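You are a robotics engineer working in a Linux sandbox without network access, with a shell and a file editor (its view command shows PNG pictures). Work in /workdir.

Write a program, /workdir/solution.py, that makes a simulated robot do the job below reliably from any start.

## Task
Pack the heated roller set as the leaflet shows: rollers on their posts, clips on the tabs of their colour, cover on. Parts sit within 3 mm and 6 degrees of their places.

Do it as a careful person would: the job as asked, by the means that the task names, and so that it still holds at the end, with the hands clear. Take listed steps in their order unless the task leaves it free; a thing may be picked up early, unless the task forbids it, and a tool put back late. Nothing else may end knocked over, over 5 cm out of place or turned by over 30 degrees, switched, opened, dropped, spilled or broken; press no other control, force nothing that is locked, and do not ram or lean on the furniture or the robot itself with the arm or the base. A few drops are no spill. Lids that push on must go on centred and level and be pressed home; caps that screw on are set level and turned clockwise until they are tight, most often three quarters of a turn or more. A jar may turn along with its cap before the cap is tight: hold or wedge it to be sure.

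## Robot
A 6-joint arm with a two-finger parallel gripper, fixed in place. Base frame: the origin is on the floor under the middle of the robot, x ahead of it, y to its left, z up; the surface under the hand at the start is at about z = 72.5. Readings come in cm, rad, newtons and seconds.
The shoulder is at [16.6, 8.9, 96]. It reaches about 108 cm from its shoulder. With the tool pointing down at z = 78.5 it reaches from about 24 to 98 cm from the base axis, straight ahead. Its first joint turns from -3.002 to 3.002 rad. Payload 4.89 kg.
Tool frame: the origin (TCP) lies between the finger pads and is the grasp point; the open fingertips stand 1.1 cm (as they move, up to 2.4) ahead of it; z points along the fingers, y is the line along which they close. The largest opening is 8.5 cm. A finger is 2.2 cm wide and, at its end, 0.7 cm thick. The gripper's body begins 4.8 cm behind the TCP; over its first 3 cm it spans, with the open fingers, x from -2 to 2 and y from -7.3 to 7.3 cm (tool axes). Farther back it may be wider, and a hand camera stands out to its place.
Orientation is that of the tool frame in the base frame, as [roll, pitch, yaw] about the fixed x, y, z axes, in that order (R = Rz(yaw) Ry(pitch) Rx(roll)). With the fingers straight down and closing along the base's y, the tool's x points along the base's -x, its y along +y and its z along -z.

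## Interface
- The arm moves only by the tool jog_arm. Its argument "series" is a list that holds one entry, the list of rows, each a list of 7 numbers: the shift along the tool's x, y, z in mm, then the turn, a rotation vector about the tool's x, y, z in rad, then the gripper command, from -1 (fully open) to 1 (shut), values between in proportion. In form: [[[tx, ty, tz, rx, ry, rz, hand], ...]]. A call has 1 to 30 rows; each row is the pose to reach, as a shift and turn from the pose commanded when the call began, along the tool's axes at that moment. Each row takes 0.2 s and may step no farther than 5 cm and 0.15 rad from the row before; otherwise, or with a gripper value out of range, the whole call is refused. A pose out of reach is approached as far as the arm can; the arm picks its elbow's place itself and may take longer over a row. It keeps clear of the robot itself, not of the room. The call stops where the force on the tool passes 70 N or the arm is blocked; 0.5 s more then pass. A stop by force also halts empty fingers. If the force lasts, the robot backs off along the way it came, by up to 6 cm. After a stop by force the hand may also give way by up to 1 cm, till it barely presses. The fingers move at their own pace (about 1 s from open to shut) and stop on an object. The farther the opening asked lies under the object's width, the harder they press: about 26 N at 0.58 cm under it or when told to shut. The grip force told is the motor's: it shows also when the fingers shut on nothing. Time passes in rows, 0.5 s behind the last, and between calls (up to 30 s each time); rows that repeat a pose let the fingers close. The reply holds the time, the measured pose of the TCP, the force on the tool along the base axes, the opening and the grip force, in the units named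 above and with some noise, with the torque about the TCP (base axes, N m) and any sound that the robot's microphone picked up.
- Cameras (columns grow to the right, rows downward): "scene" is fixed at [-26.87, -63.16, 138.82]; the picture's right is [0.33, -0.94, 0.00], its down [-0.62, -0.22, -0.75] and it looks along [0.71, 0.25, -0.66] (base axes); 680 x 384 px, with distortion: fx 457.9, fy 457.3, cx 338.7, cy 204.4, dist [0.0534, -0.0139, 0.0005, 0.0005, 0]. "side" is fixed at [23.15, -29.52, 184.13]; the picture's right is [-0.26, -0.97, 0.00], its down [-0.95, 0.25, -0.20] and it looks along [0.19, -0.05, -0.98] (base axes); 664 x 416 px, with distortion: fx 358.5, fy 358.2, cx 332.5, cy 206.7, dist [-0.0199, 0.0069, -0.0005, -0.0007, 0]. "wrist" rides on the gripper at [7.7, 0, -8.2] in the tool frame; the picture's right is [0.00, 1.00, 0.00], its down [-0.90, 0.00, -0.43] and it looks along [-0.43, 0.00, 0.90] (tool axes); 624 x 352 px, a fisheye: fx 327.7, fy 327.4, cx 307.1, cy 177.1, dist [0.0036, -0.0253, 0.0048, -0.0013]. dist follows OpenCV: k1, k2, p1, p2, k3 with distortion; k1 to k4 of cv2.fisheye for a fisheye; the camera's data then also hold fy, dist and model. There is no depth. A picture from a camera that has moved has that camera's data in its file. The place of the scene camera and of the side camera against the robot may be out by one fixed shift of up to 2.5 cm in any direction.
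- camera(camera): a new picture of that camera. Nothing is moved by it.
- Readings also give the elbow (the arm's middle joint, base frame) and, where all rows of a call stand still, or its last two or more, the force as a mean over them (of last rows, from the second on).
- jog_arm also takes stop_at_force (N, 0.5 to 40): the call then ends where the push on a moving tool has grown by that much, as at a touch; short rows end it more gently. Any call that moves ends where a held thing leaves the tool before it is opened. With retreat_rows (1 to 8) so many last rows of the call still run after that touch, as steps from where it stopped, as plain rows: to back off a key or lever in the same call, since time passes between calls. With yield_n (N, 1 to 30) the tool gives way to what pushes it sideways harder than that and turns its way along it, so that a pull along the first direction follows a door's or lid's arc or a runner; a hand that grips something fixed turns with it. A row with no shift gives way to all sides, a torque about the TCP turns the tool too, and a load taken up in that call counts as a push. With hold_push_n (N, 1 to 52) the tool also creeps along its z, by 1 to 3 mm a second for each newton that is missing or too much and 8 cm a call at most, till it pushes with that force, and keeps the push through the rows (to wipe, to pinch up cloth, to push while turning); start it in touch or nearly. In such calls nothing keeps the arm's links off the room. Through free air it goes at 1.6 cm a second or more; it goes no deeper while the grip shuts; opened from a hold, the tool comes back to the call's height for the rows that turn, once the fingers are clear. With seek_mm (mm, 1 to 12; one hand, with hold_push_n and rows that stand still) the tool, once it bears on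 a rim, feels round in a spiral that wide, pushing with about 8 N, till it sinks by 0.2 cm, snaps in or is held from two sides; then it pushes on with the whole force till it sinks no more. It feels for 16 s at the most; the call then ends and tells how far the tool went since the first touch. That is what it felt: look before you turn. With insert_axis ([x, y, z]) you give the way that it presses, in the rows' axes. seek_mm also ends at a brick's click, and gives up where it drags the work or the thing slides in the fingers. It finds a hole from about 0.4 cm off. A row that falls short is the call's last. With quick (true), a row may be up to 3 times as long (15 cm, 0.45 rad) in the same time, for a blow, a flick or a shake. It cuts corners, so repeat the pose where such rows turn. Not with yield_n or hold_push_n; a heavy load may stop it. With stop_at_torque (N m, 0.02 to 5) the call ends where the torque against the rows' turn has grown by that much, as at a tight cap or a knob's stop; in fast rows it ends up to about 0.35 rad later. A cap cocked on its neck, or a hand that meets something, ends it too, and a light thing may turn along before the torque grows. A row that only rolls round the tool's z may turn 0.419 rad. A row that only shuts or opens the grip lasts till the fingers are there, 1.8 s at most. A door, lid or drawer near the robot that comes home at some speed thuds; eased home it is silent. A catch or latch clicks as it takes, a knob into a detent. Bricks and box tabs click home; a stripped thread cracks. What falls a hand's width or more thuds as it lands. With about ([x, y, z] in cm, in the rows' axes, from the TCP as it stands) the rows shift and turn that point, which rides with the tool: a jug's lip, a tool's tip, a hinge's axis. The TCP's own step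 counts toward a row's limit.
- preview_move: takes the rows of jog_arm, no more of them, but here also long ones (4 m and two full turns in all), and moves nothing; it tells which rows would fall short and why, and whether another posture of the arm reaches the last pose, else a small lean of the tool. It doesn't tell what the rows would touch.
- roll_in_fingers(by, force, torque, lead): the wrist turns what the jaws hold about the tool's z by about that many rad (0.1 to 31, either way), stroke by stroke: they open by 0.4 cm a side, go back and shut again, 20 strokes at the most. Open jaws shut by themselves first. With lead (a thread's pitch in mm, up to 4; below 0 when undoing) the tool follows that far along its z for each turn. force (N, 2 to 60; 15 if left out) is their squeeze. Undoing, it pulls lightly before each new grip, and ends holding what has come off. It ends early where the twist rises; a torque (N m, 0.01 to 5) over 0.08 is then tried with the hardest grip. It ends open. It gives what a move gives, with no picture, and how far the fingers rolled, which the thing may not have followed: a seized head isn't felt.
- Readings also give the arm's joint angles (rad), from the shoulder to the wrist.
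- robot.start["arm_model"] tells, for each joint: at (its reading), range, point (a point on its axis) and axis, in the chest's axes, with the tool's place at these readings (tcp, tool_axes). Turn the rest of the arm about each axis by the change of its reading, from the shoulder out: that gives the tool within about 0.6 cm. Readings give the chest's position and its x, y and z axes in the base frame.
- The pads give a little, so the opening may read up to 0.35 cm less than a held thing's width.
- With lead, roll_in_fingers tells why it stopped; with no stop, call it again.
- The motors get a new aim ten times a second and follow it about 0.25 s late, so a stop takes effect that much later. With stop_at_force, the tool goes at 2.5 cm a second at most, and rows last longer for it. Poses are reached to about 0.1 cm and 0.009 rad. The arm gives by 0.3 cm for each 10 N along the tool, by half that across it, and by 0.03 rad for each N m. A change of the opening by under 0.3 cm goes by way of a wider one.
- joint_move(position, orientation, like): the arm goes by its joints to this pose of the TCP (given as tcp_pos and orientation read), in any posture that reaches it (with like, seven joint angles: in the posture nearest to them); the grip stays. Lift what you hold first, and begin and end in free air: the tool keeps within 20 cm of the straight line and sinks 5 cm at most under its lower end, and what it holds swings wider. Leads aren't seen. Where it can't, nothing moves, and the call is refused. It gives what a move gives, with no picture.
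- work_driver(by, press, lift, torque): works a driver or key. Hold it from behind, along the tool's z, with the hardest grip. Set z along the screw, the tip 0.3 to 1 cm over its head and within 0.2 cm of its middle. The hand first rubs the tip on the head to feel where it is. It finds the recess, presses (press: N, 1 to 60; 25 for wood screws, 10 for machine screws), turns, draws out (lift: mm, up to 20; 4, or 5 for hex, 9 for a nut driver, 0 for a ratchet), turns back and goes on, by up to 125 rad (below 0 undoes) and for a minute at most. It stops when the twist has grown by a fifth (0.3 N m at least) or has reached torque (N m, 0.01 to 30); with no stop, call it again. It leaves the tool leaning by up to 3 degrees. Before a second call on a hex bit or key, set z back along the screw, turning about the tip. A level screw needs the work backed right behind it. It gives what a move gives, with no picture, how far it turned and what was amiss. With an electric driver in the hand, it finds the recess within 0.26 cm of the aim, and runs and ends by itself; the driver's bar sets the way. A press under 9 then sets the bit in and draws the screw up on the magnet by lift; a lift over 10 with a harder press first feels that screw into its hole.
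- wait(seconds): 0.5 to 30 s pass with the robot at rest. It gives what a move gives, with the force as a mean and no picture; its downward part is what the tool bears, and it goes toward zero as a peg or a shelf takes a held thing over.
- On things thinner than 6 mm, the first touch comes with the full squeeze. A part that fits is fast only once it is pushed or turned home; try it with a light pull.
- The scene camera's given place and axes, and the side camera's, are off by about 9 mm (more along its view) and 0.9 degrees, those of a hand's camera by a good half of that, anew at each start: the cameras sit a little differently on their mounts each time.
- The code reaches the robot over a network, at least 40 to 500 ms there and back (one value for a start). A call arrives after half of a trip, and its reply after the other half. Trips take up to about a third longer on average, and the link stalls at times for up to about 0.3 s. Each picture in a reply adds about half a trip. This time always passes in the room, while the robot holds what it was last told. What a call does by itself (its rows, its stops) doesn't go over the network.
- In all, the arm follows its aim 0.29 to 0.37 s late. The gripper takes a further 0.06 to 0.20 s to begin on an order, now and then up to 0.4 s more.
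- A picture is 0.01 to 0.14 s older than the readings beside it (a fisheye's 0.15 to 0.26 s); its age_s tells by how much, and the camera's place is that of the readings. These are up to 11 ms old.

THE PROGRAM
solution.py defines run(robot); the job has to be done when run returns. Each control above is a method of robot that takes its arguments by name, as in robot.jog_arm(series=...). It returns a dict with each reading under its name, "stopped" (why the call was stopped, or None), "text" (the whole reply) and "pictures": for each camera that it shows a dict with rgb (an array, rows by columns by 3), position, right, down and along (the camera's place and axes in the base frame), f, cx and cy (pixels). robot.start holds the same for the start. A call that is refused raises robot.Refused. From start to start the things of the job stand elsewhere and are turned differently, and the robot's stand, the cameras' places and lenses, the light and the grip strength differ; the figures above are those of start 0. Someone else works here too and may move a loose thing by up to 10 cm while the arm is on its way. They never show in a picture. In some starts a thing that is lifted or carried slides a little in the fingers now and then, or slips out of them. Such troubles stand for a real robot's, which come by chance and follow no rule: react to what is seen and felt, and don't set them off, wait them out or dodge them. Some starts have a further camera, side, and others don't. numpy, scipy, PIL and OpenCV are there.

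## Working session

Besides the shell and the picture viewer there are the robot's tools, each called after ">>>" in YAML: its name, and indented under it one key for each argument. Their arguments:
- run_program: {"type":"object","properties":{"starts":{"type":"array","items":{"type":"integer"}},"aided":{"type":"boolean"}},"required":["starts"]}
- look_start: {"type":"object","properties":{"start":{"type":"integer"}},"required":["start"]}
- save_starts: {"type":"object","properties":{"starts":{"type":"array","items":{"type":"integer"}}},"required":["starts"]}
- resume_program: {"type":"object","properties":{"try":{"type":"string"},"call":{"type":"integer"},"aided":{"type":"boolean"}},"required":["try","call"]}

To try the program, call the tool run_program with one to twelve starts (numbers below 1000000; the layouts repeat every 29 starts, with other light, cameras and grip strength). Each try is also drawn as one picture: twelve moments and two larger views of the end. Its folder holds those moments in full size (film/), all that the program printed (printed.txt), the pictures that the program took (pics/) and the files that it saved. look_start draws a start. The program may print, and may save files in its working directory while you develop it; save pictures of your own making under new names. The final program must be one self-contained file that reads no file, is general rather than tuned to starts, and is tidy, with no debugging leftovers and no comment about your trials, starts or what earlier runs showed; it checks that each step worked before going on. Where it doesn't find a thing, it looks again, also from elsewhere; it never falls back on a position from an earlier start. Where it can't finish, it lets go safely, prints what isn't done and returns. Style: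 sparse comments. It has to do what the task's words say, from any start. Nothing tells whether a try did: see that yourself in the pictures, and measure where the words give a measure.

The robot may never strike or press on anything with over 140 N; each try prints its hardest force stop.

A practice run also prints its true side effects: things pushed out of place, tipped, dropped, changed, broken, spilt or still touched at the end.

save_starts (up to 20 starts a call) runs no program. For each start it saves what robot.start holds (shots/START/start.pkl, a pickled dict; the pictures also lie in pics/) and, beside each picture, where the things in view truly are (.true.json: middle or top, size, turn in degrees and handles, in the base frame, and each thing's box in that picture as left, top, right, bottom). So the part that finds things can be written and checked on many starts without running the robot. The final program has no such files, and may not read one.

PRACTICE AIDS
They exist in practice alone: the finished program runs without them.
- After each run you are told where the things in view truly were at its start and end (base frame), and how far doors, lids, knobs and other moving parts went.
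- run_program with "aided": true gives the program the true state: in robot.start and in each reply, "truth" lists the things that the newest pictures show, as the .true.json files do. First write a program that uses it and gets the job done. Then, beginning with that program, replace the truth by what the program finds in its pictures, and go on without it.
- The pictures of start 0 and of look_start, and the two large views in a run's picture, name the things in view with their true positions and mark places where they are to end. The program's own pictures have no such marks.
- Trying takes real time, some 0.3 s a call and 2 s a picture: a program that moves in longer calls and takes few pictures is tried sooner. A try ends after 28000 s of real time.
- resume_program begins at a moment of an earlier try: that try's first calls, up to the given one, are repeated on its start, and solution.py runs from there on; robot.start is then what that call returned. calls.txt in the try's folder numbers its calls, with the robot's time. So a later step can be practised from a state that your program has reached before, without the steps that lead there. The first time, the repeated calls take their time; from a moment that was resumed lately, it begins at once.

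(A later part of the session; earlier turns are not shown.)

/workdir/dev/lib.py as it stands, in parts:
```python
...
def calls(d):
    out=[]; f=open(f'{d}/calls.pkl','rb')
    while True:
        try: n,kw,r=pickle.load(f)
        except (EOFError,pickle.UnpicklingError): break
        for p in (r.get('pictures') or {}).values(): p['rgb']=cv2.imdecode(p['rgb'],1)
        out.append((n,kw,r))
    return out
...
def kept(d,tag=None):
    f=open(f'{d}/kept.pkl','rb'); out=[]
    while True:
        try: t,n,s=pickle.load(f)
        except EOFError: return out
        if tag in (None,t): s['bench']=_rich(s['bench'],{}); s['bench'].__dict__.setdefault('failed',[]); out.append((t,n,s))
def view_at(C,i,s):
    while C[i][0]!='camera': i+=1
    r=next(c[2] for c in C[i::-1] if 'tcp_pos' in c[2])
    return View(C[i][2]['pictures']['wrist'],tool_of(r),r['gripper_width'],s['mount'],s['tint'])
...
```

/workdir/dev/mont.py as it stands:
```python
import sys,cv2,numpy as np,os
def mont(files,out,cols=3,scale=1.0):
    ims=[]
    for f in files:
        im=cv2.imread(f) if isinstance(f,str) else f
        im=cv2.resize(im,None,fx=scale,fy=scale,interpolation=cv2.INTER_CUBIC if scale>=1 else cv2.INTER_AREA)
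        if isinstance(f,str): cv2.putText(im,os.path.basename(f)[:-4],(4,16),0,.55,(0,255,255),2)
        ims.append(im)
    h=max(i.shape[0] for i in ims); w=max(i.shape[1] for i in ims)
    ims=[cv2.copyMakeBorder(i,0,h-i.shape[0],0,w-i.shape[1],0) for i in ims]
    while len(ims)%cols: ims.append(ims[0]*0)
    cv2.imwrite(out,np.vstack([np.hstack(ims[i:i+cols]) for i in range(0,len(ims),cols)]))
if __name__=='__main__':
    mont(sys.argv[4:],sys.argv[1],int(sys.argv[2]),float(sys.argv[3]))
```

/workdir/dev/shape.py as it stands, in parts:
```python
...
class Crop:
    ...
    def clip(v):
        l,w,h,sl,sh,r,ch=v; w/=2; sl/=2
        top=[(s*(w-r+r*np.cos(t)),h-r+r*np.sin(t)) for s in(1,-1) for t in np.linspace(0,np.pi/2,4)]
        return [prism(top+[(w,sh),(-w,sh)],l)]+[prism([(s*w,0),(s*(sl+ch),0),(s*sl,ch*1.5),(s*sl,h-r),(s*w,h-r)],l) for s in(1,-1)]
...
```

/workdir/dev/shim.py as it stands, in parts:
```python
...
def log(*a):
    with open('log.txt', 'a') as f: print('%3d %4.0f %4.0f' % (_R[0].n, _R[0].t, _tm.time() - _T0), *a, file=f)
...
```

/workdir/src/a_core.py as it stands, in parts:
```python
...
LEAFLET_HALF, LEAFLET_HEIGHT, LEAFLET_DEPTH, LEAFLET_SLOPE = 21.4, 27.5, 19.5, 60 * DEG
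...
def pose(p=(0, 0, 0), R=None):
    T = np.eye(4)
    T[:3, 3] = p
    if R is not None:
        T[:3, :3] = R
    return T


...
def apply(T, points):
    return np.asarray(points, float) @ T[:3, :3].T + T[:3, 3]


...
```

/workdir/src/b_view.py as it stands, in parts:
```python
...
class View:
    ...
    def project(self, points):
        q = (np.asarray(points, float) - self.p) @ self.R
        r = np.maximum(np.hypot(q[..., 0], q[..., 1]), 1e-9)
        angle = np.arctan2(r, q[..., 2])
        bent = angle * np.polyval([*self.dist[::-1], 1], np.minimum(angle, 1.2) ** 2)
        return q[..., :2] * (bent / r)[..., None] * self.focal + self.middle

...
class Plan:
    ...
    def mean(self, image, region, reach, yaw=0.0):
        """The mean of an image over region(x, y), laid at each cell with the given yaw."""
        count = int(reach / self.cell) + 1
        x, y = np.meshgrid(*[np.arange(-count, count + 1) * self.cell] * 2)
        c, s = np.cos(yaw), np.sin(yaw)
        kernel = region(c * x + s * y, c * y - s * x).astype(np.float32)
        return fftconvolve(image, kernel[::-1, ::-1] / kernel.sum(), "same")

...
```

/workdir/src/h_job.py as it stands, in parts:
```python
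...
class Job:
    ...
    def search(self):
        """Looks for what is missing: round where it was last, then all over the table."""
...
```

>>> run_program:
  starts: [300,301,302,303,304,305,306,307,308,309,310,311]

```text
start 300: the program ran to its end; ended at 547 s after 238 calls; force stops 0; side effects: none; picture: runs/018_start300/film.png
truly, at the start (base frame, cm): large roller middle [47.1, -79.6, 75.5], turned 106.0 degrees; large roller middle [46.0, -70.4, 75.5], turned 116.0 degrees; large roller middle [38.2, -52.3, 75.5], turned 131.0 degrees; large roller middle [34.9, -59.8, 75.5], turned 59.0 degrees; medium roller middle [35.2, -75.6, 75.5], turned 101.0 degrees; medium roller middle [36.7, -37.7, 75.5], turned -168.0 degrees; medium roller middle [25.1, -55.1, 75.5], turned 20.0 degrees; medium roller middle [24.7, -46.8, 75.5], turned 67.0 degrees; small roller middle [30.6, -82.6, 75.5], turned 65.0 degrees; small roller middle [44.1, -26.9, 75.5], turned 100.0 degrees; small roller middle [53.4, -62.7, 75.5], turned 115.0 degrees; small roller middle [29.6, -63.8, 75.5], turned 6.0 degrees; roller clip middle [46.7, -23.0, 74.2], turned -35.0 degrees; roller clip middle [64.7, -15.2, 74.2], turned 164.0 degrees; roller clip middle [56.7, -14.8, 74.2], turned 144.0 degrees; roller clip middle [64.6, -5.7, 74.2], turned 98.0 degrees
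truly, at the end (base frame, cm): large roller middle [54.9, -50.0, 79.3], turned 61.0 degrees; large roller middle [62.8, -42.1, 79.3], turned 101.0 degrees; large roller middle [66.7, -38.1, 79.3], turned 146.0 degrees; large roller middle [58.8, -46.0, 79.3], turned 84.0 degrees; medium roller middle [50.8, -45.9, 79.3], turned 126.0 degrees; medium roller middle [62.6, -34.0, 79.3], turned -143.0 degrees; medium roller middle [58.7, -37.9, 79.3], turned 56.0 degrees; medium roller middle [54.7, -41.9, 79.3], turned 102.0 degrees; small roller middle [54.8, -34.2, 79.3], turned 99.0 degrees; small roller middle [50.8, -38.1, 79.3], turned 95.0 degrees; small roller middle [58.7, -30.2, 79.3], turned 131.0 degrees; small roller middle [46.9, -42.1, 79.3], turned 11.0 degrees; roller clip middle [53.0, -54.1, 78.0], turned 45.0 degrees; roller clip middle [51.0, -52.1, 78.0], turned -135.0 degrees; roller clip middle [48.8, -50.0, 78.0], turned 45.0 degrees; roller clip middle [46.9, -48.0, 78.0], turned 45.0 degrees

start 301: the program ran to its end; ended at 564 s after 239 calls; force stops 0; side effects: none; picture: runs/018_start301/film.png
truly, at the start (base frame, cm): large roller middle [39.2, -79.2, 75.5], turned 157.0 degrees; large roller middle [32.2, -70.5, 75.5], turned -95.0 degrees; large roller middle [40.0, -56.0, 75.5], turned 32.0 degrees; large roller middle [27.9, -41.6, 75.5], turned -31.0 degrees; medium roller middle [42.7, -28.2, 75.5], turned -41.0 degrees; medium roller middle [26.4, -82.0, 75.5], turned -179.0 degrees; medium roller middle [16.1, -74.1, 75.5], turned 124.0 degrees; medium roller middle [33.3, -49.7, 75.5], turned 29.0 degrees; small roller middle [39.1, -66.5, 75.5], turned 129.0 degrees; small roller middle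 [47.9, -67.6, 75.5], turned -106.0 degrees; small roller middle [21.6, -53.8, 75.5], turned -101.0 degrees; small roller middle [34.4, -34.0, 75.5], turned -26.0 degrees; roller clip middle [64.0, -8.4, 74.2], turned -65.0 degrees; roller clip middle [75.2, -6.2, 74.2], turned -8.0 degrees; roller clip middle [44.0, -35.7, 74.2], turned 61.0 degrees; roller clip middle [70.8, -2.6, 74.2], turned 46.0 degrees
truly, at the end (base frame, cm): large roller middle [54.9, -50.1, 79.3], turned 111.0 degrees; large roller middle [58.7, -46.1, 79.3], turned -59.0 degrees; large roller middle [62.8, -42.1, 79.3], turned 17.0 degrees; large roller middle [66.7, -38.1, 79.3], turned -6.0 degrees; medium roller middle [54.7, -42.0, 79.3], turned -36.0 degrees; medium roller middle [62.6, -33.9, 79.3], turned -134.0 degrees; medium roller middle [50.7, -46.0, 79.3], turned 160.0 degrees; medium roller middle [58.6, -38.0, 79.3], turned 54.0 degrees; small roller middle [58.8, -30.2, 79.3], turned 164.0 degrees; small roller middle [54.9, -34.1, 79.3], turned -81.0 degrees; small roller middle [50.9, -38.1, 79.3], turned -66.0 degrees; small roller middle [46.9, -42.0, 79.3], turned -30.0 degrees; roller clip middle [53.0, -54.2, 78.0], turned -135.0 degrees; roller clip middle [51.0, -52.0, 78.0], turned 45.0 degrees; roller clip middle [46.9, -48.1, 78.0], turned 45.0 degrees; roller clip middle [48.9, -50.1, 78.0], turned 45.0 degrees

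start 302: the program ran to its end; ended at 546 s after 235 calls; force stops 0; side effects: none; picture: runs/018_start302/film.png
truly, at the start (base frame, cm): large roller middle [26.1, -53.5, 75.5], turned 143.0 degrees; large roller middle [25.5, -71.9, 75.5], turned 13.0 degrees; large roller middle [16.7, -63.8, 75.5], turned 6.0 degrees; large roller middle [30.3, -57.4, 75.5], turned 130.0 degrees; medium roller middle [50.9, -16.0, 75.5], turned 98.0 degrees; medium roller middle [37.8, -84.7, 75.5], turned 20.0 degrees; medium roller middle [9.8, -60.5, 75.5], turned -53.0 degrees; medium roller middle [11.8, -75.2, 75.5], turned -30.0 degrees; small roller middle [34.4, -73.4, 75.5], turned 172.0 degrees; small roller middle [32.7, -63.0, 75.5], turned -85.0 degrees; small roller middle [45.3, -24.8, 75.5], turned -167.0 degrees; small roller middle [46.4, -61.1, 75.5], turned -117.0 degrees; roller clip middle [66.0, -10.6, 74.2], turned -36.0 degrees; roller clip middle [62.0, -20.8, 74.2], turned 44.0 degrees; roller clip middle [41.9, -27.8, 74.2], turned 72.0 degrees; roller clip middle [63.1, -28.5, 74.2], turned -112.0 degrees
truly, at the end (base frame, cm): large roller middle [55.7, -42.0, 79.3], turned 178.0 degrees; large roller middle [47.7, -50.0, 79.3], turned -31.0 degrees; large roller middle [51.7, -46.1, 79.3], turned 61.0 degrees; large roller middle [59.5, -38.1, 79.3], turned 175.0 degrees; medium roller middle [47.6, -41.9, 79.3], turned 73.0 degrees; medium roller middle [51.6, -37.9, 79.3], turned 45.0 degrees; medium roller middle [43.6, -46.0, 79.3], turned -89.0 degrees; medium roller middle [55.5, -34.0, 79.3], turned 11.0 degrees; small roller middle [39.8, -42.1, 79.3], turned 127.0 degrees; small roller middle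 [47.7, -34.2, 79.3], turned -59.0 degrees; small roller middle [43.7, -38.1, 79.3], turned 179.0 degrees; small roller middle [51.7, -30.3, 79.3], turned -102.0 degrees; roller clip middle [43.9, -52.1, 78.0], turned -135.0 degrees; roller clip middle [45.8, -54.1, 78.0], turned 45.0 degrees; roller clip middle [39.8, -48.0, 78.0], turned 45.0 degrees; roller clip middle [41.8, -50.0, 78.0], turned -135.0 degrees

start 303: the program ran to its end; ended at 622 s after 228 calls; force stops 0; side effects: none; picture: runs/018_start303/film.png
truly, at the start (base frame, cm): large roller middle [29.5, -58.8, 75.5], turned -34.0 degrees; large roller middle [54.1, -47.6, 75.5], turned 63.0 degrees; large roller middle [33.2, -71.9, 75.5], turned -153.0 degrees; large roller middle [39.2, -56.9, 75.5], turned -122.0 degrees; medium roller middle [19.4, -42.1, 75.5], turned 144.0 degrees; medium roller middle [24.7, -45.2, 75.5], turned 172.0 degrees; medium roller middle [23.8, -53.6, 75.5], turned -129.0 degrees; medium roller middle [41.2, -19.9, 75.5], turned 166.0 degrees; small roller middle [29.0, -39.1, 75.5], turned 42.0 degrees; small roller middle [15.3, -64.5, 75.5], turned -35.0 degrees; small roller middle [40.9, -62.8, 75.5], turned 5.0 degrees; small roller middle [35.3, -46.3, 75.5], turned 53.0 degrees; roller clip middle [29.2, -26.7, 74.2], turned 86.0 degrees; roller clip middle [46.3, -11.8, 74.2], turned -11.0 degrees; roller clip middle [33.7, -23.6, 74.2], turned -61.0 degrees; roller clip middle [50.2, -14.2, 74.2], turned 122.0 degrees
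truly, at the end (base frame, cm): large roller middle [55.7, -35.1, 79.3], turned 31.0 degrees; large roller middle [59.7, -31.1, 79.3], turned 88.0 degrees; large roller middle [47.8, -43.0, 79.3], turned 162.0 degrees; large roller middle [51.8, -39.0, 79.3], turned -127.0 degrees; medium roller middle [51.6, -31.0, 79.3], turned 179.0 degrees; medium roller middle [55.6, -27.0, 79.3], turned -144.0 degrees; medium roller middle [47.6, -34.9, 79.3], turned -94.0 degrees; medium roller middle [43.7, -38.8, 79.3], turned 91.0 degrees; small roller middle [47.7, -27.1, 79.3], turned 77.0 degrees; small roller middle [39.9, -35.0, 79.3], turned -20.0 degrees; small roller middle [43.9, -31.0, 79.3], turned 20.0 degrees; small roller middle [51.8, -23.2, 79.3], turned 87.0 degrees; roller clip middle [46.0, -47.0, 78.0], turned 45.0 degrees; roller clip middle [43.9, -45.1, 78.0], turned 44.0 degrees; roller clip middle [41.8, -43.0, 78.0], turned -135.0 degrees; roller clip middle [39.9, -40.9, 78.0], turned 45.0 degrees

start 304: the program ran to its end; ended at 599 s after 233 calls; force stops 0; side effects: none; picture: runs/018_start304/film.png
truly, at the start (base frame, cm): large roller middle [46.1, -61.8, 75.5], turned 60.0 degrees; large roller middle [53.4, -67.3, 75.5], turned 122.0 degrees; large roller middle [18.9, -69.7, 75.5], turned -87.0 degrees; large roller middle [33.3, -61.6, 75.5], turned 55.0 degrees; medium roller middle [49.3, -71.7, 75.5], turned 127.0 degrees; medium roller middle [35.4, -47.2, 75.5], turned -78.0 degrees; medium roller middle [26.2, -64.2, 75.5], turned 57.0 degrees; medium roller middle [44.5, -54.1, 75.5], turned -128.0 degrees; small roller middle [29.0, -77.3, 75.5], turned -68.0 degrees; small roller middle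 [62.5, -57.2, 75.5], turned 83.0 degrees; small roller middle [40.1, -37.7, 75.5], turned 119.0 degrees; small roller middle [27.6, -44.2, 75.5], turned -128.0 degrees; roller clip middle [68.7, -53.6, 74.2], turned 123.0 degrees; roller clip middle [65.7, -15.7, 74.2], turned -150.0 degrees; roller clip middle [71.8, -33.7, 74.2], turned -63.0 degrees; roller clip middle [35.7, -33.7, 74.2], turned -87.0 degrees
truly, at the end (base frame, cm): large roller middle [54.8, -50.0, 79.3], turned 4.0 degrees; large roller middle [66.7, -38.1, 79.3], turned 157.0 degrees; large roller middle [58.8, -46.1, 79.3], turned -43.0 degrees; large roller middle [62.7, -42.0, 79.3], turned 90.0 degrees; medium roller middle [50.7, -45.9, 79.3], turned 142.0 degrees; medium roller middle [58.6, -38.0, 79.3], turned -53.0 degrees; medium roller middle [54.6, -42.0, 79.3], turned 92.0 degrees; medium roller middle [62.6, -34.1, 79.3], turned -93.0 degrees; small roller middle [50.8, -38.1, 79.3], turned -44.0 degrees; small roller middle [58.8, -30.2, 79.3], turned 87.0 degrees; small roller middle [54.8, -34.2, 79.3], turned 134.0 degrees; small roller middle [46.9, -42.0, 79.3], turned -103.0 degrees; roller clip middle [50.9, -52.1, 78.0], turned 45.0 degrees; roller clip middle [52.9, -54.1, 78.0], turned -135.0 degrees; roller clip middle [46.8, -48.0, 78.0], turned 45.0 degrees; roller clip middle [48.9, -50.1, 78.0], turned -135.0 degrees

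start 305: the program ran to its end; ended at 701 s after 274 calls; force stops 0; side effects: none; picture: runs/018_start305/film.png
truly, at the start (base frame, cm): large roller middle [21.5, -60.4, 75.5], turned 37.0 degrees; large roller middle [14.6, -64.6, 75.5], turned 94.0 degrees; large roller middle [21.1, -49.3, 75.5], turned 146.0 degrees; large roller middle [34.4, -62.3, 75.5], turned 33.0 degrees; medium roller middle [-2.0, -75.9, 75.5], turned -157.0 degrees; medium roller middle [23.9, -78.6, 75.5], turned -166.0 degrees; medium roller middle [7.4, -59.0, 75.5], turned 142.0 degrees; medium roller middle [6.6, -65.9, 75.5], turned 86.0 degrees; small roller middle [30.2, -68.0, 75.5], turned 58.0 degrees; small roller middle [27.1, -28.2, 75.5], turned 82.0 degrees; small roller middle [30.6, -55.2, 75.5], turned 44.0 degrees; small roller middle [6.5, -48.1, 75.5], turned -120.0 degrees; roller clip middle [46.8, -17.5, 74.2], turned -29.0 degrees; roller clip middle [49.9, -8.0, 74.2], turned -10.0 degrees; roller clip middle [76.9, -11.5, 74.2], turned -68.0 degrees; roller clip middle [67.4, -0.1, 74.2], turned 4.0 degrees
truly, at the end (base frame, cm): large roller middle [44.6, -46.1, 79.3], turned 62.0 degrees; large roller middle [52.5, -38.1, 79.3], turned 138.0 degrees; large roller middle [40.6, -50.0, 79.3], turned 145.0 degrees; large roller middle [48.6, -42.1, 79.3], turned 38.0 degrees; medium roller middle [48.4, -33.9, 79.3], turned 95.0 degrees; medium roller middle [36.5, -46.0, 79.3], turned -151.0 degrees; medium roller middle [44.5, -38.0, 79.3], turned -173.0 degrees; medium roller middle [40.5, -42.0, 79.3], turned 125.0 degrees; small roller middle [32.7, -42.1, 79.3], turned 73.0 degrees; small roller middle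 [36.6, -38.1, 79.3], turned 97.0 degrees; small roller middle [40.7, -34.2, 79.3], turned 68.0 degrees; small roller middle [44.6, -30.2, 79.3], turned -65.0 degrees; roller clip middle [36.8, -52.1, 78.0], turned 45.0 degrees; roller clip middle [38.7, -54.0, 78.0], turned -135.0 degrees; roller clip middle [32.7, -48.0, 78.0], turned -135.0 degrees; roller clip middle [34.8, -50.0, 78.0], turned 45.0 degrees

start 306: the program ran to its end; ended at 544 s after 231 calls; force stops 0; side effects: none; picture: runs/018_start306/film.png
truly, at the start (base frame, cm): large roller middle [37.5, -37.3, 75.5], turned 86.0 degrees; large roller middle [20.8, -57.3, 75.5], turned -125.0 degrees; large roller middle [28.2, -48.0, 75.5], turned 170.0 degrees; large roller middle [65.7, -52.7, 75.5], turned 4.0 degrees; medium roller middle [41.4, -54.3, 75.5], turned -70.0 degrees; medium roller middle [14.7, -68.8, 75.5], turned -15.0 degrees; medium roller middle [28.2, -56.6, 75.5], turned 35.0 degrees; medium roller middle [44.3, -85.8, 75.5], turned -148.0 degrees; small roller middle [43.9, -65.0, 75.5], turned -140.0 degrees; small roller middle [29.0, -69.8, 75.5], turned -74.0 degrees; small roller middle [40.0, -31.9, 75.5], turned -82.0 degrees; small roller middle [22.6, -43.7, 75.5], turned 41.0 degrees; roller clip middle [72.9, -13.0, 74.2], turned 44.0 degrees; roller clip middle [89.6, 1.1, 74.2], turned -104.0 degrees; roller clip middle [71.9, -4.9, 74.2], turned 157.0 degrees; roller clip middle [64.5, -19.3, 74.2], turned -73.0 degrees
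truly, at the end (base frame, cm): large roller middle [66.7, -38.1, 79.3], turned 91.0 degrees; large roller middle [58.8, -46.1, 79.3], turned -81.0 degrees; large roller middle [62.6, -42.0, 79.3], turned -125.0 degrees; large roller middle [54.9, -50.0, 79.3], turned -61.0 degrees; medium roller middle [58.6, -37.9, 79.3], turned -45.0 degrees; medium roller middle [54.6, -41.9, 79.3], turned 30.0 degrees; medium roller middle [50.7, -45.8, 79.3], turned 41.0 degrees; medium roller middle [62.6, -33.9, 79.3], turned -113.0 degrees; small roller middle [54.8, -34.2, 79.3], turned -115.0 degrees; small roller middle [58.7, -30.2, 79.3], turned -29.0 degrees; small roller middle [50.8, -38.0, 79.3], turned -77.0 degrees; small roller middle [46.9, -42.0, 79.3], turned 76.0 degrees; roller clip middle [50.9, -52.0, 78.0], turned 45.0 degrees; roller clip middle [53.0, -54.1, 78.0], turned -135.0 degrees; roller clip middle [48.8, -49.9, 78.0], turned 45.0 degrees; roller clip middle [46.9, -47.9, 78.0], turned -135.0 degrees

start 307: the program ran to its end; ended at 600 s after 235 calls; force stops 0; side effects: none; picture: runs/018_start307/film.png
truly, at the start (base frame, cm): large roller middle [59.5, -50.2, 75.5], turned -167.0 degrees; large roller middle [39.2, -64.6, 75.5], turned -175.0 degrees; large roller middle [26.7, -42.8, 75.5], turned -42.0 degrees; large roller middle [23.1, -61.6, 75.5], turned -108.0 degrees; medium roller middle [38.5, -28.9, 75.5], turned -179.0 degrees; medium roller middle [18.0, -53.0, 75.5], turned -156.0 degrees; medium roller middle [31.0, -48.8, 75.5], turned -86.0 degrees; medium roller middle [42.0, -71.2, 75.5], turned -139.0 degrees; small roller middle [18.7, -41.7, 75.5], turned -43.0 degrees; small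 roller middle [37.2, -57.8, 75.5], turned -17.0 degrees; small roller middle [41.3, -21.8, 75.5], turned -173.0 degrees; small roller middle [32.8, -39.7, 75.5], turned -6.0 degrees; roller clip middle [64.7, -3.0, 74.2], turned 158.0 degrees; roller clip middle [79.2, 1.2, 74.2], turned -87.0 degrees; roller clip middle [47.7, -19.4, 74.2], turned 138.0 degrees; roller clip middle [73.5, 6.4, 74.2], turned 146.0 degrees
truly, at the end (base frame, cm): large roller middle [62.7, -34.9, 79.3], turned -152.0 degrees; large roller middle [54.8, -42.8, 79.3], turned -110.0 degrees; large roller middle [66.6, -31.1, 79.3], turned -27.0 degrees; large roller middle [58.8, -39.0, 79.3], turned -73.0 degrees; medium roller middle [62.6, -26.9, 79.3], turned -153.0 degrees; medium roller middle [54.6, -34.9, 79.3], turned -120.0 degrees; medium roller middle [58.5, -30.9, 79.3], turned -51.0 degrees; medium roller middle [50.7, -38.8, 79.3], turned -104.0 degrees; small roller middle [58.8, -23.2, 79.3], turned 13.0 degrees; small roller middle [46.9, -34.9, 79.3], turned -22.0 degrees; small roller middle [50.9, -31.0, 79.3], turned -169.0 degrees; small roller middle [54.8, -27.0, 79.3], turned 29.0 degrees; roller clip middle [53.0, -47.1, 78.0], turned 45.0 degrees; roller clip middle [50.9, -45.0, 78.0], turned -135.0 degrees; roller clip middle [46.8, -41.0, 78.0], turned 45.0 degrees; roller clip middle [48.9, -43.0, 78.0], turned 45.0 degrees

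start 308: the program ran to its end; ended at 720 s after 282 calls; force stops 0; side effects: none; picture: runs/018_start308/film.png
truly, at the start (base frame, cm): large roller middle [25.7, -58.0, 75.5], turned 126.0 degrees; large roller middle [19.0, -66.0, 75.5], turned 44.0 degrees; large roller middle [44.8, -55.2, 75.5], turned 179.0 degrees; large roller middle [51.4, -58.7, 75.5], turned -146.0 degrees; medium roller middle [65.0, -71.8, 75.5], turned -118.0 degrees; medium roller middle [64.8, -60.3, 75.5], turned 98.0 degrees; medium roller middle [29.5, -70.8, 75.5], turned 51.0 degrees; medium roller middle [36.0, -78.8, 75.5], turned 156.0 degrees; small roller middle [56.7, -64.2, 75.5], turned -28.0 degrees; small roller middle [71.5, -55.4, 75.5], turned -146.0 degrees; small roller middle [56.8, -87.2, 75.5], turned 97.0 degrees; small roller middle [51.3, -74.5, 75.5], turned 18.0 degrees; roller clip middle [91.8, 1.2, 74.2], turned -55.0 degrees; roller clip middle [81.8, -1.5, 74.2], turned -29.0 degrees; roller clip middle [63.3, -15.1, 74.2], turned 150.0 degrees; roller clip middle [67.9, -16.8, 74.2], turned 105.0 degrees
truly, at the end (base frame, cm): large roller middle [65.8, -46.0, 79.3], turned 170.0 degrees; large roller middle [61.9, -50.0, 79.3], turned 19.0 degrees; large roller middle [69.7, -42.1, 79.3], turned -137.0 degrees; large roller middle [73.7, -38.2, 79.3], turned -141.0 degrees; medium roller middle [69.7, -34.0, 79.3], turned -103.0 degrees; medium roller middle [65.7, -37.9, 79.3], turned 113.0 degrees; medium roller middle [61.7, -41.9, 79.3], turned 86.0 degrees; medium roller middle [57.7, -45.9, 79.3], turned -178.0 degrees; small roller middle [57.9, -38.0, 79.3], turned -13.0 degrees; small roller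 middle [61.8, -34.1, 79.3], turned -121.0 degrees; small roller middle [65.9, -30.1, 79.3], turned 132.0 degrees; small roller middle [53.9, -42.1, 79.3], turned 13.0 degrees; roller clip middle [57.9, -52.0, 78.0], turned -135.0 degrees; roller clip middle [59.9, -54.0, 78.0], turned -135.0 degrees; roller clip middle [53.9, -47.9, 78.0], turned 45.0 degrees; roller clip middle [55.9, -50.1, 78.0], turned 45.0 degrees

start 309: the program ran to its end; ended at 593 s after 228 calls; force stops 0; side effects: none; picture: runs/018_start309/film.png
truly, at the start (base frame, cm): large roller middle [46.4, -41.1, 75.5], turned -36.0 degrees; large roller middle [36.1, -17.8, 75.5], turned -103.0 degrees; large roller middle [33.0, -35.5, 75.5], turned -61.0 degrees; large roller middle [65.3, -31.3, 75.5], turned 134.0 degrees; medium roller middle [52.0, 6.5, 75.5], turned -110.0 degrees; medium roller middle [40.3, -11.4, 75.5], turned -78.0 degrees; medium roller middle [45.4, -27.5, 75.5], turned -71.0 degrees; medium roller middle [52.2, -25.2, 75.5], turned 31.0 degrees; small roller middle [55.6, -59.8, 75.5], turned -143.0 degrees; small roller middle [62.2, 4.9, 75.5], turned -117.0 degrees; small roller middle [30.4, -43.8, 75.5], turned -107.0 degrees; small roller middle [39.2, -33.6, 75.5], turned 149.0 degrees; roller clip middle [67.3, 11.1, 74.2], turned 43.0 degrees; roller clip middle [87.0, 27.0, 74.2], turned -44.0 degrees; roller clip middle [52.1, -0.2, 74.2], turned 111.0 degrees; roller clip middle [92.8, 33.4, 74.2], turned -175.0 degrees
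truly, at the end (base frame, cm): large roller middle [65.4, -18.2, 79.3], turned -1.0 degrees; large roller middle [73.3, -10.3, 79.3], turned -18.0 degrees; large roller middle [77.3, -6.3, 79.3], turned -6.0 degrees; large roller middle [69.4, -14.3, 79.3], turned 159.0 degrees; medium roller middle [61.3, -14.1, 79.3], turned -155.0 degrees; medium roller middle [65.2, -10.2, 79.3], turned -53.0 degrees; medium roller middle [73.2, -2.3, 79.3], turned -47.0 degrees; medium roller middle [69.2, -6.2, 79.3], turned 56.0 degrees; small roller middle [69.4, 1.6, 79.3], turned -88.0 degrees; small roller middle [65.5, -2.4, 79.3], turned -121.0 degrees; small roller middle [57.5, -10.3, 79.3], turned -62.0 degrees; small roller middle [61.4, -6.3, 79.3], turned -176.0 degrees; roller clip middle [61.5, -20.3, 78.0], turned 46.0 degrees; roller clip middle [63.6, -22.3, 78.0], turned -135.0 degrees; roller clip middle [59.6, -18.3, 78.0], turned 45.0 degrees; roller clip middle [57.5, -16.2, 78.0], turned 45.0 degrees

start 310: the program ran to its end; ended at 699 s after 281 calls; force stops 0; side effects: none; picture: runs/018_start310/film.png
truly, at the start (base frame, cm): large roller middle [27.3, -73.1, 75.5], turned 178.0 degrees; large roller middle [34.1, -82.1, 75.5], turned -164.0 degrees; large roller middle [42.3, -96.7, 75.5], turned 4.0 degrees; large roller middle [34.9, -93.1, 75.5], turned 7.0 degrees; medium roller middle [47.7, -75.5, 75.5], turned -140.0 degrees; medium roller middle [32.9, -65.5, 75.5], turned 71.0 degrees; medium roller middle [40.0, -64.8, 75.5], turned 142.0 degrees; medium roller middle [8.8, -73.8, 75.5], turned -61.0 degrees; small roller middle [22.5, -91.1, 75.5], turned -31.0 degrees; small roller middle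 [46.5, -80.9, 75.5], turned -96.0 degrees; small roller middle [25.5, -63.6, 75.5], turned -163.0 degrees; small roller middle [19.6, -84.0, 75.5], turned 94.0 degrees; roller clip middle [50.4, -39.9, 74.2], turned 71.0 degrees; roller clip middle [65.6, -30.4, 74.2], turned 133.0 degrees; roller clip middle [42.6, -50.4, 74.2], turned 73.0 degrees; roller clip middle [79.2, -9.2, 74.2], turned 74.0 degrees
truly, at the end (base frame, cm): large roller middle [58.7, -60.2, 79.3], turned -157.0 degrees; large roller middle [54.8, -64.1, 79.3], turned 151.0 degrees; large roller middle [66.7, -52.2, 79.3], turned -21.0 degrees; large roller middle [62.7, -56.2, 79.3], turned -8.0 degrees; medium roller middle [54.7, -56.0, 79.3], turned -124.0 degrees; medium roller middle [62.6, -48.2, 79.3], turned -56.0 degrees; medium roller middle [58.6, -52.1, 79.3], turned 168.0 degrees; medium roller middle [50.7, -60.0, 79.3], turned -66.0 degrees; small roller middle [54.7, -48.3, 79.3], turned 8.0 degrees; small roller middle [58.8, -44.3, 79.3], turned -71.0 degrees; small roller middle [46.8, -56.2, 79.3], turned 162.0 degrees; small roller middle [50.8, -52.3, 79.3], turned 129.0 degrees; roller clip middle [50.9, -66.2, 78.0], turned 45.0 degrees; roller clip middle [52.9, -68.2, 78.0], turned 45.0 degrees; roller clip middle [46.8, -62.2, 78.0], turned 45.0 degrees; roller clip middle [48.8, -64.2, 78.0], turned 45.0 degrees

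start 311: the program ran to its end; ended at 588 s after 241 calls; force stops 0; side effects: none; picture: runs/018_start311/film.png
truly, at the start (base frame, cm): large roller middle [41.9, -62.2, 75.5], turned -170.0 degrees; large roller middle [46.2, -76.9, 75.5], turned 71.0 degrees; large roller middle [25.0, -72.5, 75.5], turned -159.0 degrees; large roller middle [53.0, -69.2, 75.5], turned -26.0 degrees; medium roller middle [30.5, -58.4, 75.5], turned -132.0 degrees; medium roller middle [24.9, -45.5, 75.5], turned -74.0 degrees; medium roller middle [37.8, -54.6, 75.5], turned 170.0 degrees; medium roller middle [38.6, -69.4, 75.5], turned -59.0 degrees; small roller middle [24.7, -61.8, 75.5], turned 60.0 degrees; small roller middle [50.0, -28.1, 75.5], turned -36.0 degrees; small roller middle [28.5, -52.6, 75.5], turned -92.0 degrees; small roller middle [18.3, -74.8, 75.5], turned 89.0 degrees; roller clip middle [79.6, -11.2, 74.2], turned -175.0 degrees; roller clip middle [81.5, -5.9, 74.2], turned 102.0 degrees; roller clip middle [33.9, -34.2, 74.2], turned 138.0 degrees; roller clip middle [75.7, 2.3, 74.2], turned 162.0 degrees
truly, at the end (base frame, cm): large roller middle [63.0, -41.6, 79.3], turned -146.0 degrees; large roller middle [55.1, -49.4, 79.3], turned 86.0 degrees; large roller middle [51.0, -53.4, 79.3], turned -138.0 degrees; large roller middle [59.0, -45.5, 79.3], turned -51.0 degrees; medium roller middle [54.9, -41.4, 79.3], turned -98.0 degrees; medium roller middle [50.9, -45.3, 79.3], turned -50.0 degrees; medium roller middle [59.0, -37.5, 79.3], turned -167.0 degrees; medium roller middle [47.0, -49.3, 79.3], turned -54.0 degrees; small roller middle [43.2, -45.5, 79.3], turned 56.0 degrees; small roller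 middle [51.1, -37.6, 79.3], turned -31.0 degrees; small roller middle [47.1, -41.4, 79.3], turned -67.0 degrees; small roller middle [55.1, -33.6, 79.3], turned 133.0 degrees; roller clip middle [47.1, -55.5, 78.0], turned -135.0 degrees; roller clip middle [49.3, -57.5, 78.0], turned 45.0 degrees; roller clip middle [43.2, -51.5, 78.0], turned -135.0 degrees; roller clip middle [45.2, -53.4, 78.0], turned 45.0 degrees
```

```bash
cd /workdir; cat > dev/ev2.sh <<'E'
for d in "$@"; do echo -n "== $(basename $d): $(cat $d/printed.txt | head -c 200 | tr '\n' ' ')"; grep -E "SETUP|BASE MOVED|RECHECK|SLID|SLIPPED|MISSED|SEEK|NOT SEATED|BLOCKED|AUDIT|stopped|no route|FELL|place .* False| lost |settle False" $d/log.txt | awk '{$2="";$3="";print}' | sed -E 's/\[.*//; s/  +/ /g; s/ False .*/ stage/; s/ a / /; s/stopped: stopped in row [0-9]*: //' | cut -c1-50 | tr '\n' ';'; echo; grep -E "sits the cover" $d/log.txt | tail -1 | cut -c14-; done
E
sh dev/ev2.sh runs/018_*; ls runs/018_start300 runs/018_start300/film | head -40; python -c "
import cv2; print(cv2.imread('/workdir/runs/018_start300/film.png').shape)"
```

```text
== 018_start300: 77 place purple clip stage;117 RECHECK 0.059578793126334524 ;191 RECHECK 0.06387334308020344 ;
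 sits the cover True False 1.0 [0.08 0.01] 0.4
== 018_start301: 68 place teal clip stage;119 RECHECK 0.032237883296696114 ;197 it sank and bears again, or is held from two s;197 SEEK 0.01 ;218 it sank and bears again, or is held from two s;218 SEEK 0.04 ;
 sits the cover True False 1.0 [0.09 0.01] 0.1
== 018_start302: 139 the held thing left the tool; the commanded po;139 SLIPPED pink roller ;187 RECHECK 0.05604811284807483 ;
 sits the cover True False 1.0 [ 0.09 -0.01] 0.1
== 018_start303: 106 RECHECK 0.1549815671107849 ;180 RECHECK 0.10747918324979418 ;198 it sank and bears again, or is held from two s;198 SEEK -0.01 ;
 sits the cover True False 1.0 [ 0.1  -0.04] -0.2
== 018_start304: 108 RECHECK 0.023638864622514452 ;182 RECHECK 0.05435296668132268 ;
 sits the cover True False 1.0 [ 0.18 -0.  ] 0.2
== 018_start305: 45 MISSED ;47 lost teal clip ;113 RECHECK 0.04908088474800463 ;129 SLID;170 the held thing left the tool; the commanded po;170 SLIPPED pink roller ;182 place pink roller stage;200 place pink roller stage;
 sits the cover True False 1.0 [0.09 0.03] 0.2
== 018_start306: 109 RECHECK 0.07351742826596343 ;129 lost the cover ;
 sits the cover True False 1.0 [0.12 0.01] 0.3
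== 018_start307: 68 place purple clip stage;193 it sank and bears again, or is held from two s;193 SEEK -0.01 ;
 sits the cover True False 1.0 [0.1 0. ] 0.1
== 018_start308: 45 the held thing left the tool; the commanded pos;45 SLIPPED purple clip ;80 lost purple clip ;92 place purple clip stage;108 place purple clip stage;210 RECHECK 0.027617689216505627 ;261 the held thing left the tool; the commanded po;261 SLIPPED the cover ;
 sits the cover True False 1.0 [0.07 0.06] -0.3
== 018_start309: 
 sits the cover True False 1.0 [-0.06  0.05] 0.3
== 018_start310: 114 RECHECK 0.10100042687715893 ;128 RECHECK 0.06026512347153263 ;142 RECHECK 0.04621544068712248 ;167 the held thing left the tool; the commanded po;167 SLIPPED pink roller ;189 place pink roller stage;206 place pink roller stage;
 sits the cover True False 1.0 [0.11 0.03] 0.1
== 018_start311: 109 RECHECK 0.04606054734855085 ;125 SLID;145 RECHECK 0.09639270362198342 ;179 RECHECK 0.04323692787701419 ;187 it sank and bears again, or is held from two s;187 SEEK 0.01 ;198 it sank and bears again, or is held from two s;198 SEEK -0.0 ;207 BASE MOVED 0.35884110863632823 ;
 sits the cover True False 1.0 [0.17 0.06] 0.2
runs/018_start300:
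calls.pkl
calls.txt
film
film.png
kept.pkl
log.txt
pics
printed.txt
solution.py

runs/018_start300/film:
00_0s.png
01_36s.png
02_70s.png
03_98s.png
04_133s.png
05_163s.png
06_211s.png
07_249s.png
08_313s.png
09_394s.png
10_466s.png
11_547s.png
(1000, 1280, 3)
```

View /workdir/runs/018_start305/film.png

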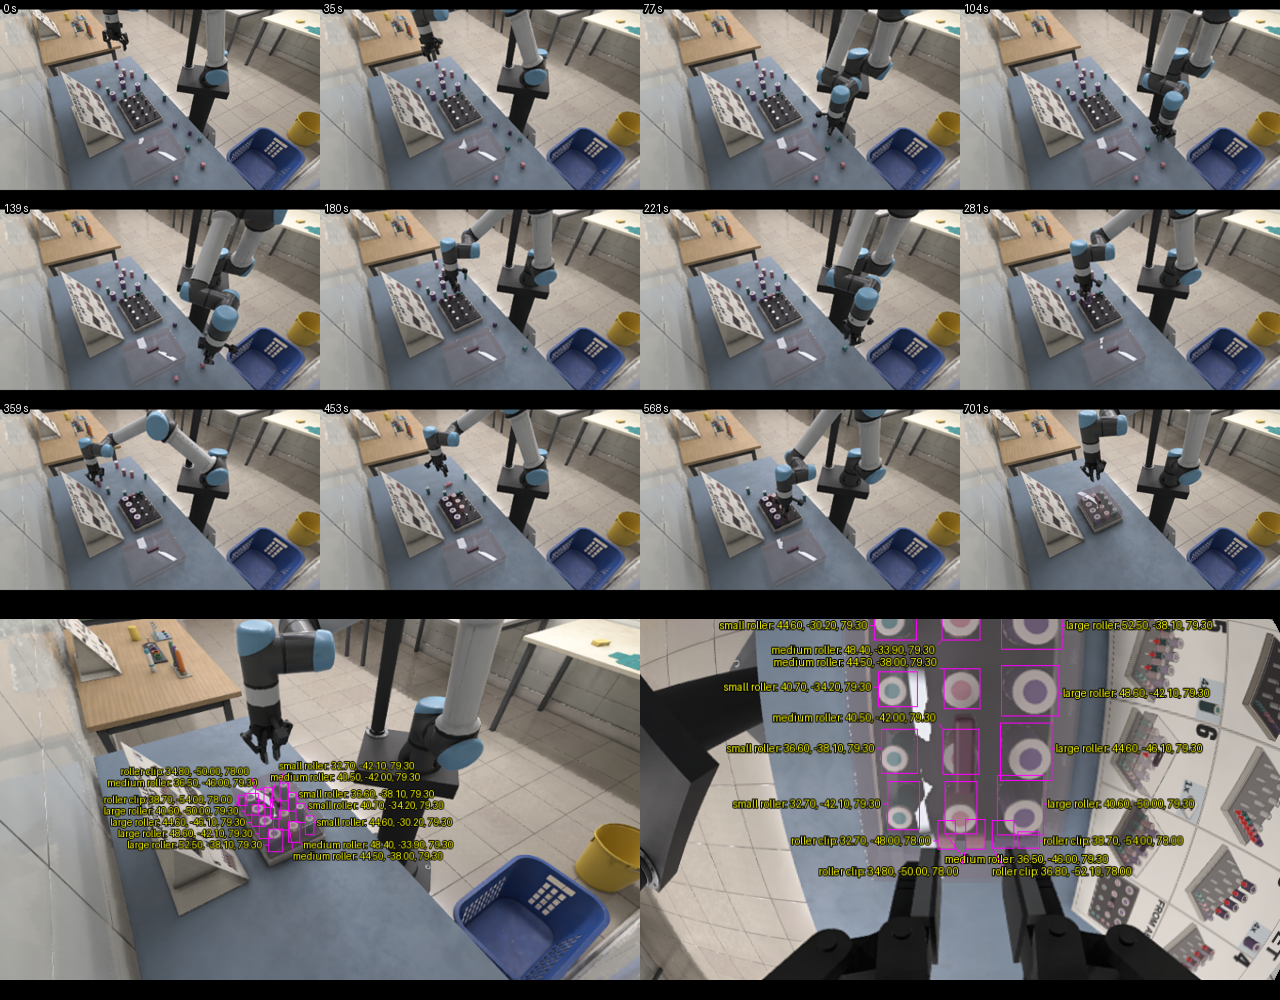

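```bash
cd /workdir; for s in 301 303 307 311; do grep -B7 -A3 " SEEK" runs/018_start$s/log.txt | grep -E "closed|grip|lower|SEEK|sits|base" | awk '{$2="";$3="";print}' | cut -c1-100; echo; done; cd dev; cat > q30.py <<'E'
import re,glob,numpy as np,collections
np.set_printoptions(precision=2,suppress=True)
for run in ('011','012','013','014','015','017','018'):
    D=collections.defaultdict(list); cur=None
    for f in glob.glob(f'/workdir/runs/{run}_*/log.txt'):
        for l in open(f):
            m=re.search(r'place (a \w+ \w+|the cover) (True|False)',l)
            if m: cur=m.group(1) if m.group(2)=='True' else None
            m=re.search(r'lower (\S+) \[\s*(\S+)\s+(\S+?)\s*\]',l)
            if m and cur: D['clip' if 'clip' in cur else cur].append([float(x) for x in m.groups()])
    print(run,{k:(len(v),int((np.array(v)[:,0]>1.2).sum()),round(float(np.sqrt((np.array(v)[:,1:]**2).sum(1).mean())),2)) for k,v in sorted(D.items())})
E
python q30.py
```

```text
189   sits a teal roller True True 1.0 [-0.13 -0.01] 0.0
193   closed 2.26 [ 0.1 -0.05 0.03]
195   grip a teal roller 0.967 0.976 [-0. 0. 0.11] [0. 0. 0.]
196   lower 4.29 [ 0.17 -0.04] True [-0.8, 1.2, 0.6] 2.26
197   SEEK 0.01 [0.03 0.1 ] stopped in row 3: it sank and bears again, or is held from two sides; th
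200   base [-0.04 -0.02] 0.04 [ 3 14 16 51]
200   sits a teal roller True True 1.0 [-0.09 0.02] 0.0
210   sits a teal roller True True 1.0 [-0.12 0.02] 0.0
214   closed 2.29 [ 0.09 0.09 -0.01]
216   grip a teal roller 0.98 0.981 [ 0. 0. -0.03] [0. 0. 0.]
217   lower 4.22 [ 0.08 -0.02] True [-0.5, 0.8, 0.0] 2.29
218   SEEK 0.04 [0.08 0.07] stopped in row 3: it sank and bears again, or is held from two sides; th
221   base [-0.02 -0.01] 0.04 [ 5 7 19 55]
221   sits a teal roller True True 1.0 [-0.08 0.04] 0.0
223   base [ 0.02 -0.05] 0.07 [15 13 13 57]

190   sits a teal roller True True 1.0 [-0.06 0. ] 0.0
194   closed 2.22 [-0.09 -0.02 -0.01]
196   grip a teal roller 0.976 0.976 [-0. 0. 0.02] [0. 0. 0.]
197   lower 4.18 [-0.02 -0.06] True [-0.5, 1.1, -0.4] 2.22
198   SEEK -0.01 [-0.17 -0.01] stopped in row 3: it sank and bears again, or is held from two sides;
201   base [ 0.01 -0.06] 0.06 [ 1 6 39 59]
201   sits a teal roller True True 1.0 [ 0.09 -0.05] 0.0

185   sits a teal roller True True 1.0 [-0.06 -0.02] 0.0
189   closed 2.25 [0.05 0.09 0.06]
191   grip a teal roller 0.981 0.982 [0. 0. 0.03] [0. 0. 0.]
192   lower 4.24 [0.14 0.07] True [-0.7, -0.8, -0.2] 2.25
193   SEEK -0.01 [0.08 0.03] stopped in row 3: it sank and bears again, or is held from two sides; t
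196   base [-0.03 -0. ] 0.03 [ 2 11 20 59]
196   sits a teal roller True True 1.0 [-0.07 0.09] 0.0

179   sits a pink roller True True 1.0 [-0.06 0.02] 0.0
183   closed 2.24 [-0.01 0.13 0.07]
185   grip a teal roller 0.981 0.981 [-0. 0. -0.02] [0. 0. 0.]
186   lower 4.1 [-0.11 -0.1 ] True [0.3, 0.3, 0.0] 2.24
187   SEEK 0.01 [-0.15 0.11] stopped in row 3: it sank and bears again, or is held from two sides; t
190   base [ 0.05 -0.2 ] 0.34 [ 6 17 11 39]
190   sits a teal roller True True 1.0 [ 0.01 -0.15] 0.0
194   closed 2.25 [ 0.11 -0.06 -0.11]
196   grip a teal roller 0.981 0.983 [-0. 0. 0.05] [0. 0. 0.]
197   lower 4.26 [-0.05 -0.05] True [-0.3, 1.0, 0.5] 2.25
198   SEEK -0.0 [-0.1 0.07] stopped in row 3: it sank and bears again, or is held from two sides; th
201   base [ 0.02 -0.19] 0.33 [ 3 8 19 59]
201   sits a teal roller True True 1.0 [-0.03 -0.23] 0.0

011 {'a pink roller': (32, 0, 0.06), 'a purple roller': (32, 0, 0.07), 'a teal roller': (32, 9, 0.05), 'clip': (48, 0, 0.07), 'the cover': (8, 0, 0.09)}
012 {'a pink roller': (40, 1, 0.07), 'a purple roller': (45, 2, 0.07), 'a teal roller': (40, 0, 0.07), 'clip': (72, 0, 0.09), 'the cover': (8, 0, 0.09)}
013 {'a pink roller': (36, 0, 0.07), 'a purple roller': (42, 3, 0.06), 'a teal roller': (36, 1, 0.07), 'clip': (61, 0, 0.08), 'the cover': (8, 0, 0.09)}
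014 {'a pink roller': (40, 1, 0.07), 'a purple roller': (42, 3, 0.08), 'a teal roller': (39, 1, 0.07), 'clip': (61, 0, 0.09), 'the cover': (9, 0, 0.09)}
015 {'a pink roller': (37, 3, 0.07), 'a purple roller': (36, 0, 0.07), 'a teal roller': (32, 2, 0.07), 'clip': (60, 0, 0.09), 'the cover': (3, 0, 0.08)}
017 {'a pink roller': (40, 0, 0.07), 'a purple roller': (41, 0, 0.07), 'a teal roller': (43, 0, 0.06), 'clip': (72, 6, 0.08), 'the cover': (8, 0, 0.1)}
018 {'a pink roller': (48, 0, 0.07), 'a purple roller': (48, 0, 0.06), 'a teal roller': (48, 6, 0.08), 'clip': (72, 0, 0.08), 'the cover': (12, 0, 0.08)}
```

```bash
cd /workdir/dev; cat > q31.py <<'E'
from lib import *
ims=[]
for s in (300,303,305,308,309,310):
    d=f'/workdir/runs/018_start{s}'; C=calls(d); t,n,st=kept(d,'survey')[0]; B=st['bench']
    L=B.leaflet.T@pose((0,-LEAFLET_DEPTH/2,0)); up=np.array([0,np.cos(LEAFLET_SLOPE),np.sin(LEAFLET_SLOPE)])
    xs,ts=np.meshgrid(np.linspace(-22,22,640),np.linspace(32,-0.5,472)); P=apply(L,xs[...,None]*[1,0,0]+ts[...,None]*up); N=L[:3,:3]@np.cross([1,0,0],up)
    best=np.zeros(xs.shape); out=np.zeros((*xs.shape,3),'u1'); cand=[]
    for i,c in enumerate(C):
        if c[0]!='camera': continue
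        v=view_at(C,i,st); u=v.project(P).astype('f4'); ok=(u[...,0]>2)&(u[...,0]<620)&(u[...,1]>2)&(u[...,1]<348)&(((P-v.p)@v.R[:,2])>0)
        ok&=cv2.remap(v.open.astype('f4'),u[...,0],u[...,1],1)>0.99
        dv=v.p-P; r=np.linalg.norm(dv,axis=2); q=ok*np.clip(dv@N/r,0,1)/r
        cand.append((q.sum(),q,cv2.remap(v.rgb[...,::-1],u[...,0],u[...,1],cv2.INTER_CUBIC)))
    for _,q,im in sorted(cand,key=lambda c:-c[0])[:6]:
        m=(best==0)&(q>0); out[m]=im[m]; best[m]=1
    ims.append(out)
cv2.imwrite('/workdir/view/a.png',np.vstack([np.hstack(ims[:3]),np.hstack(ims[3:])]))
E
python q31.py
```

```text
(no output)
```

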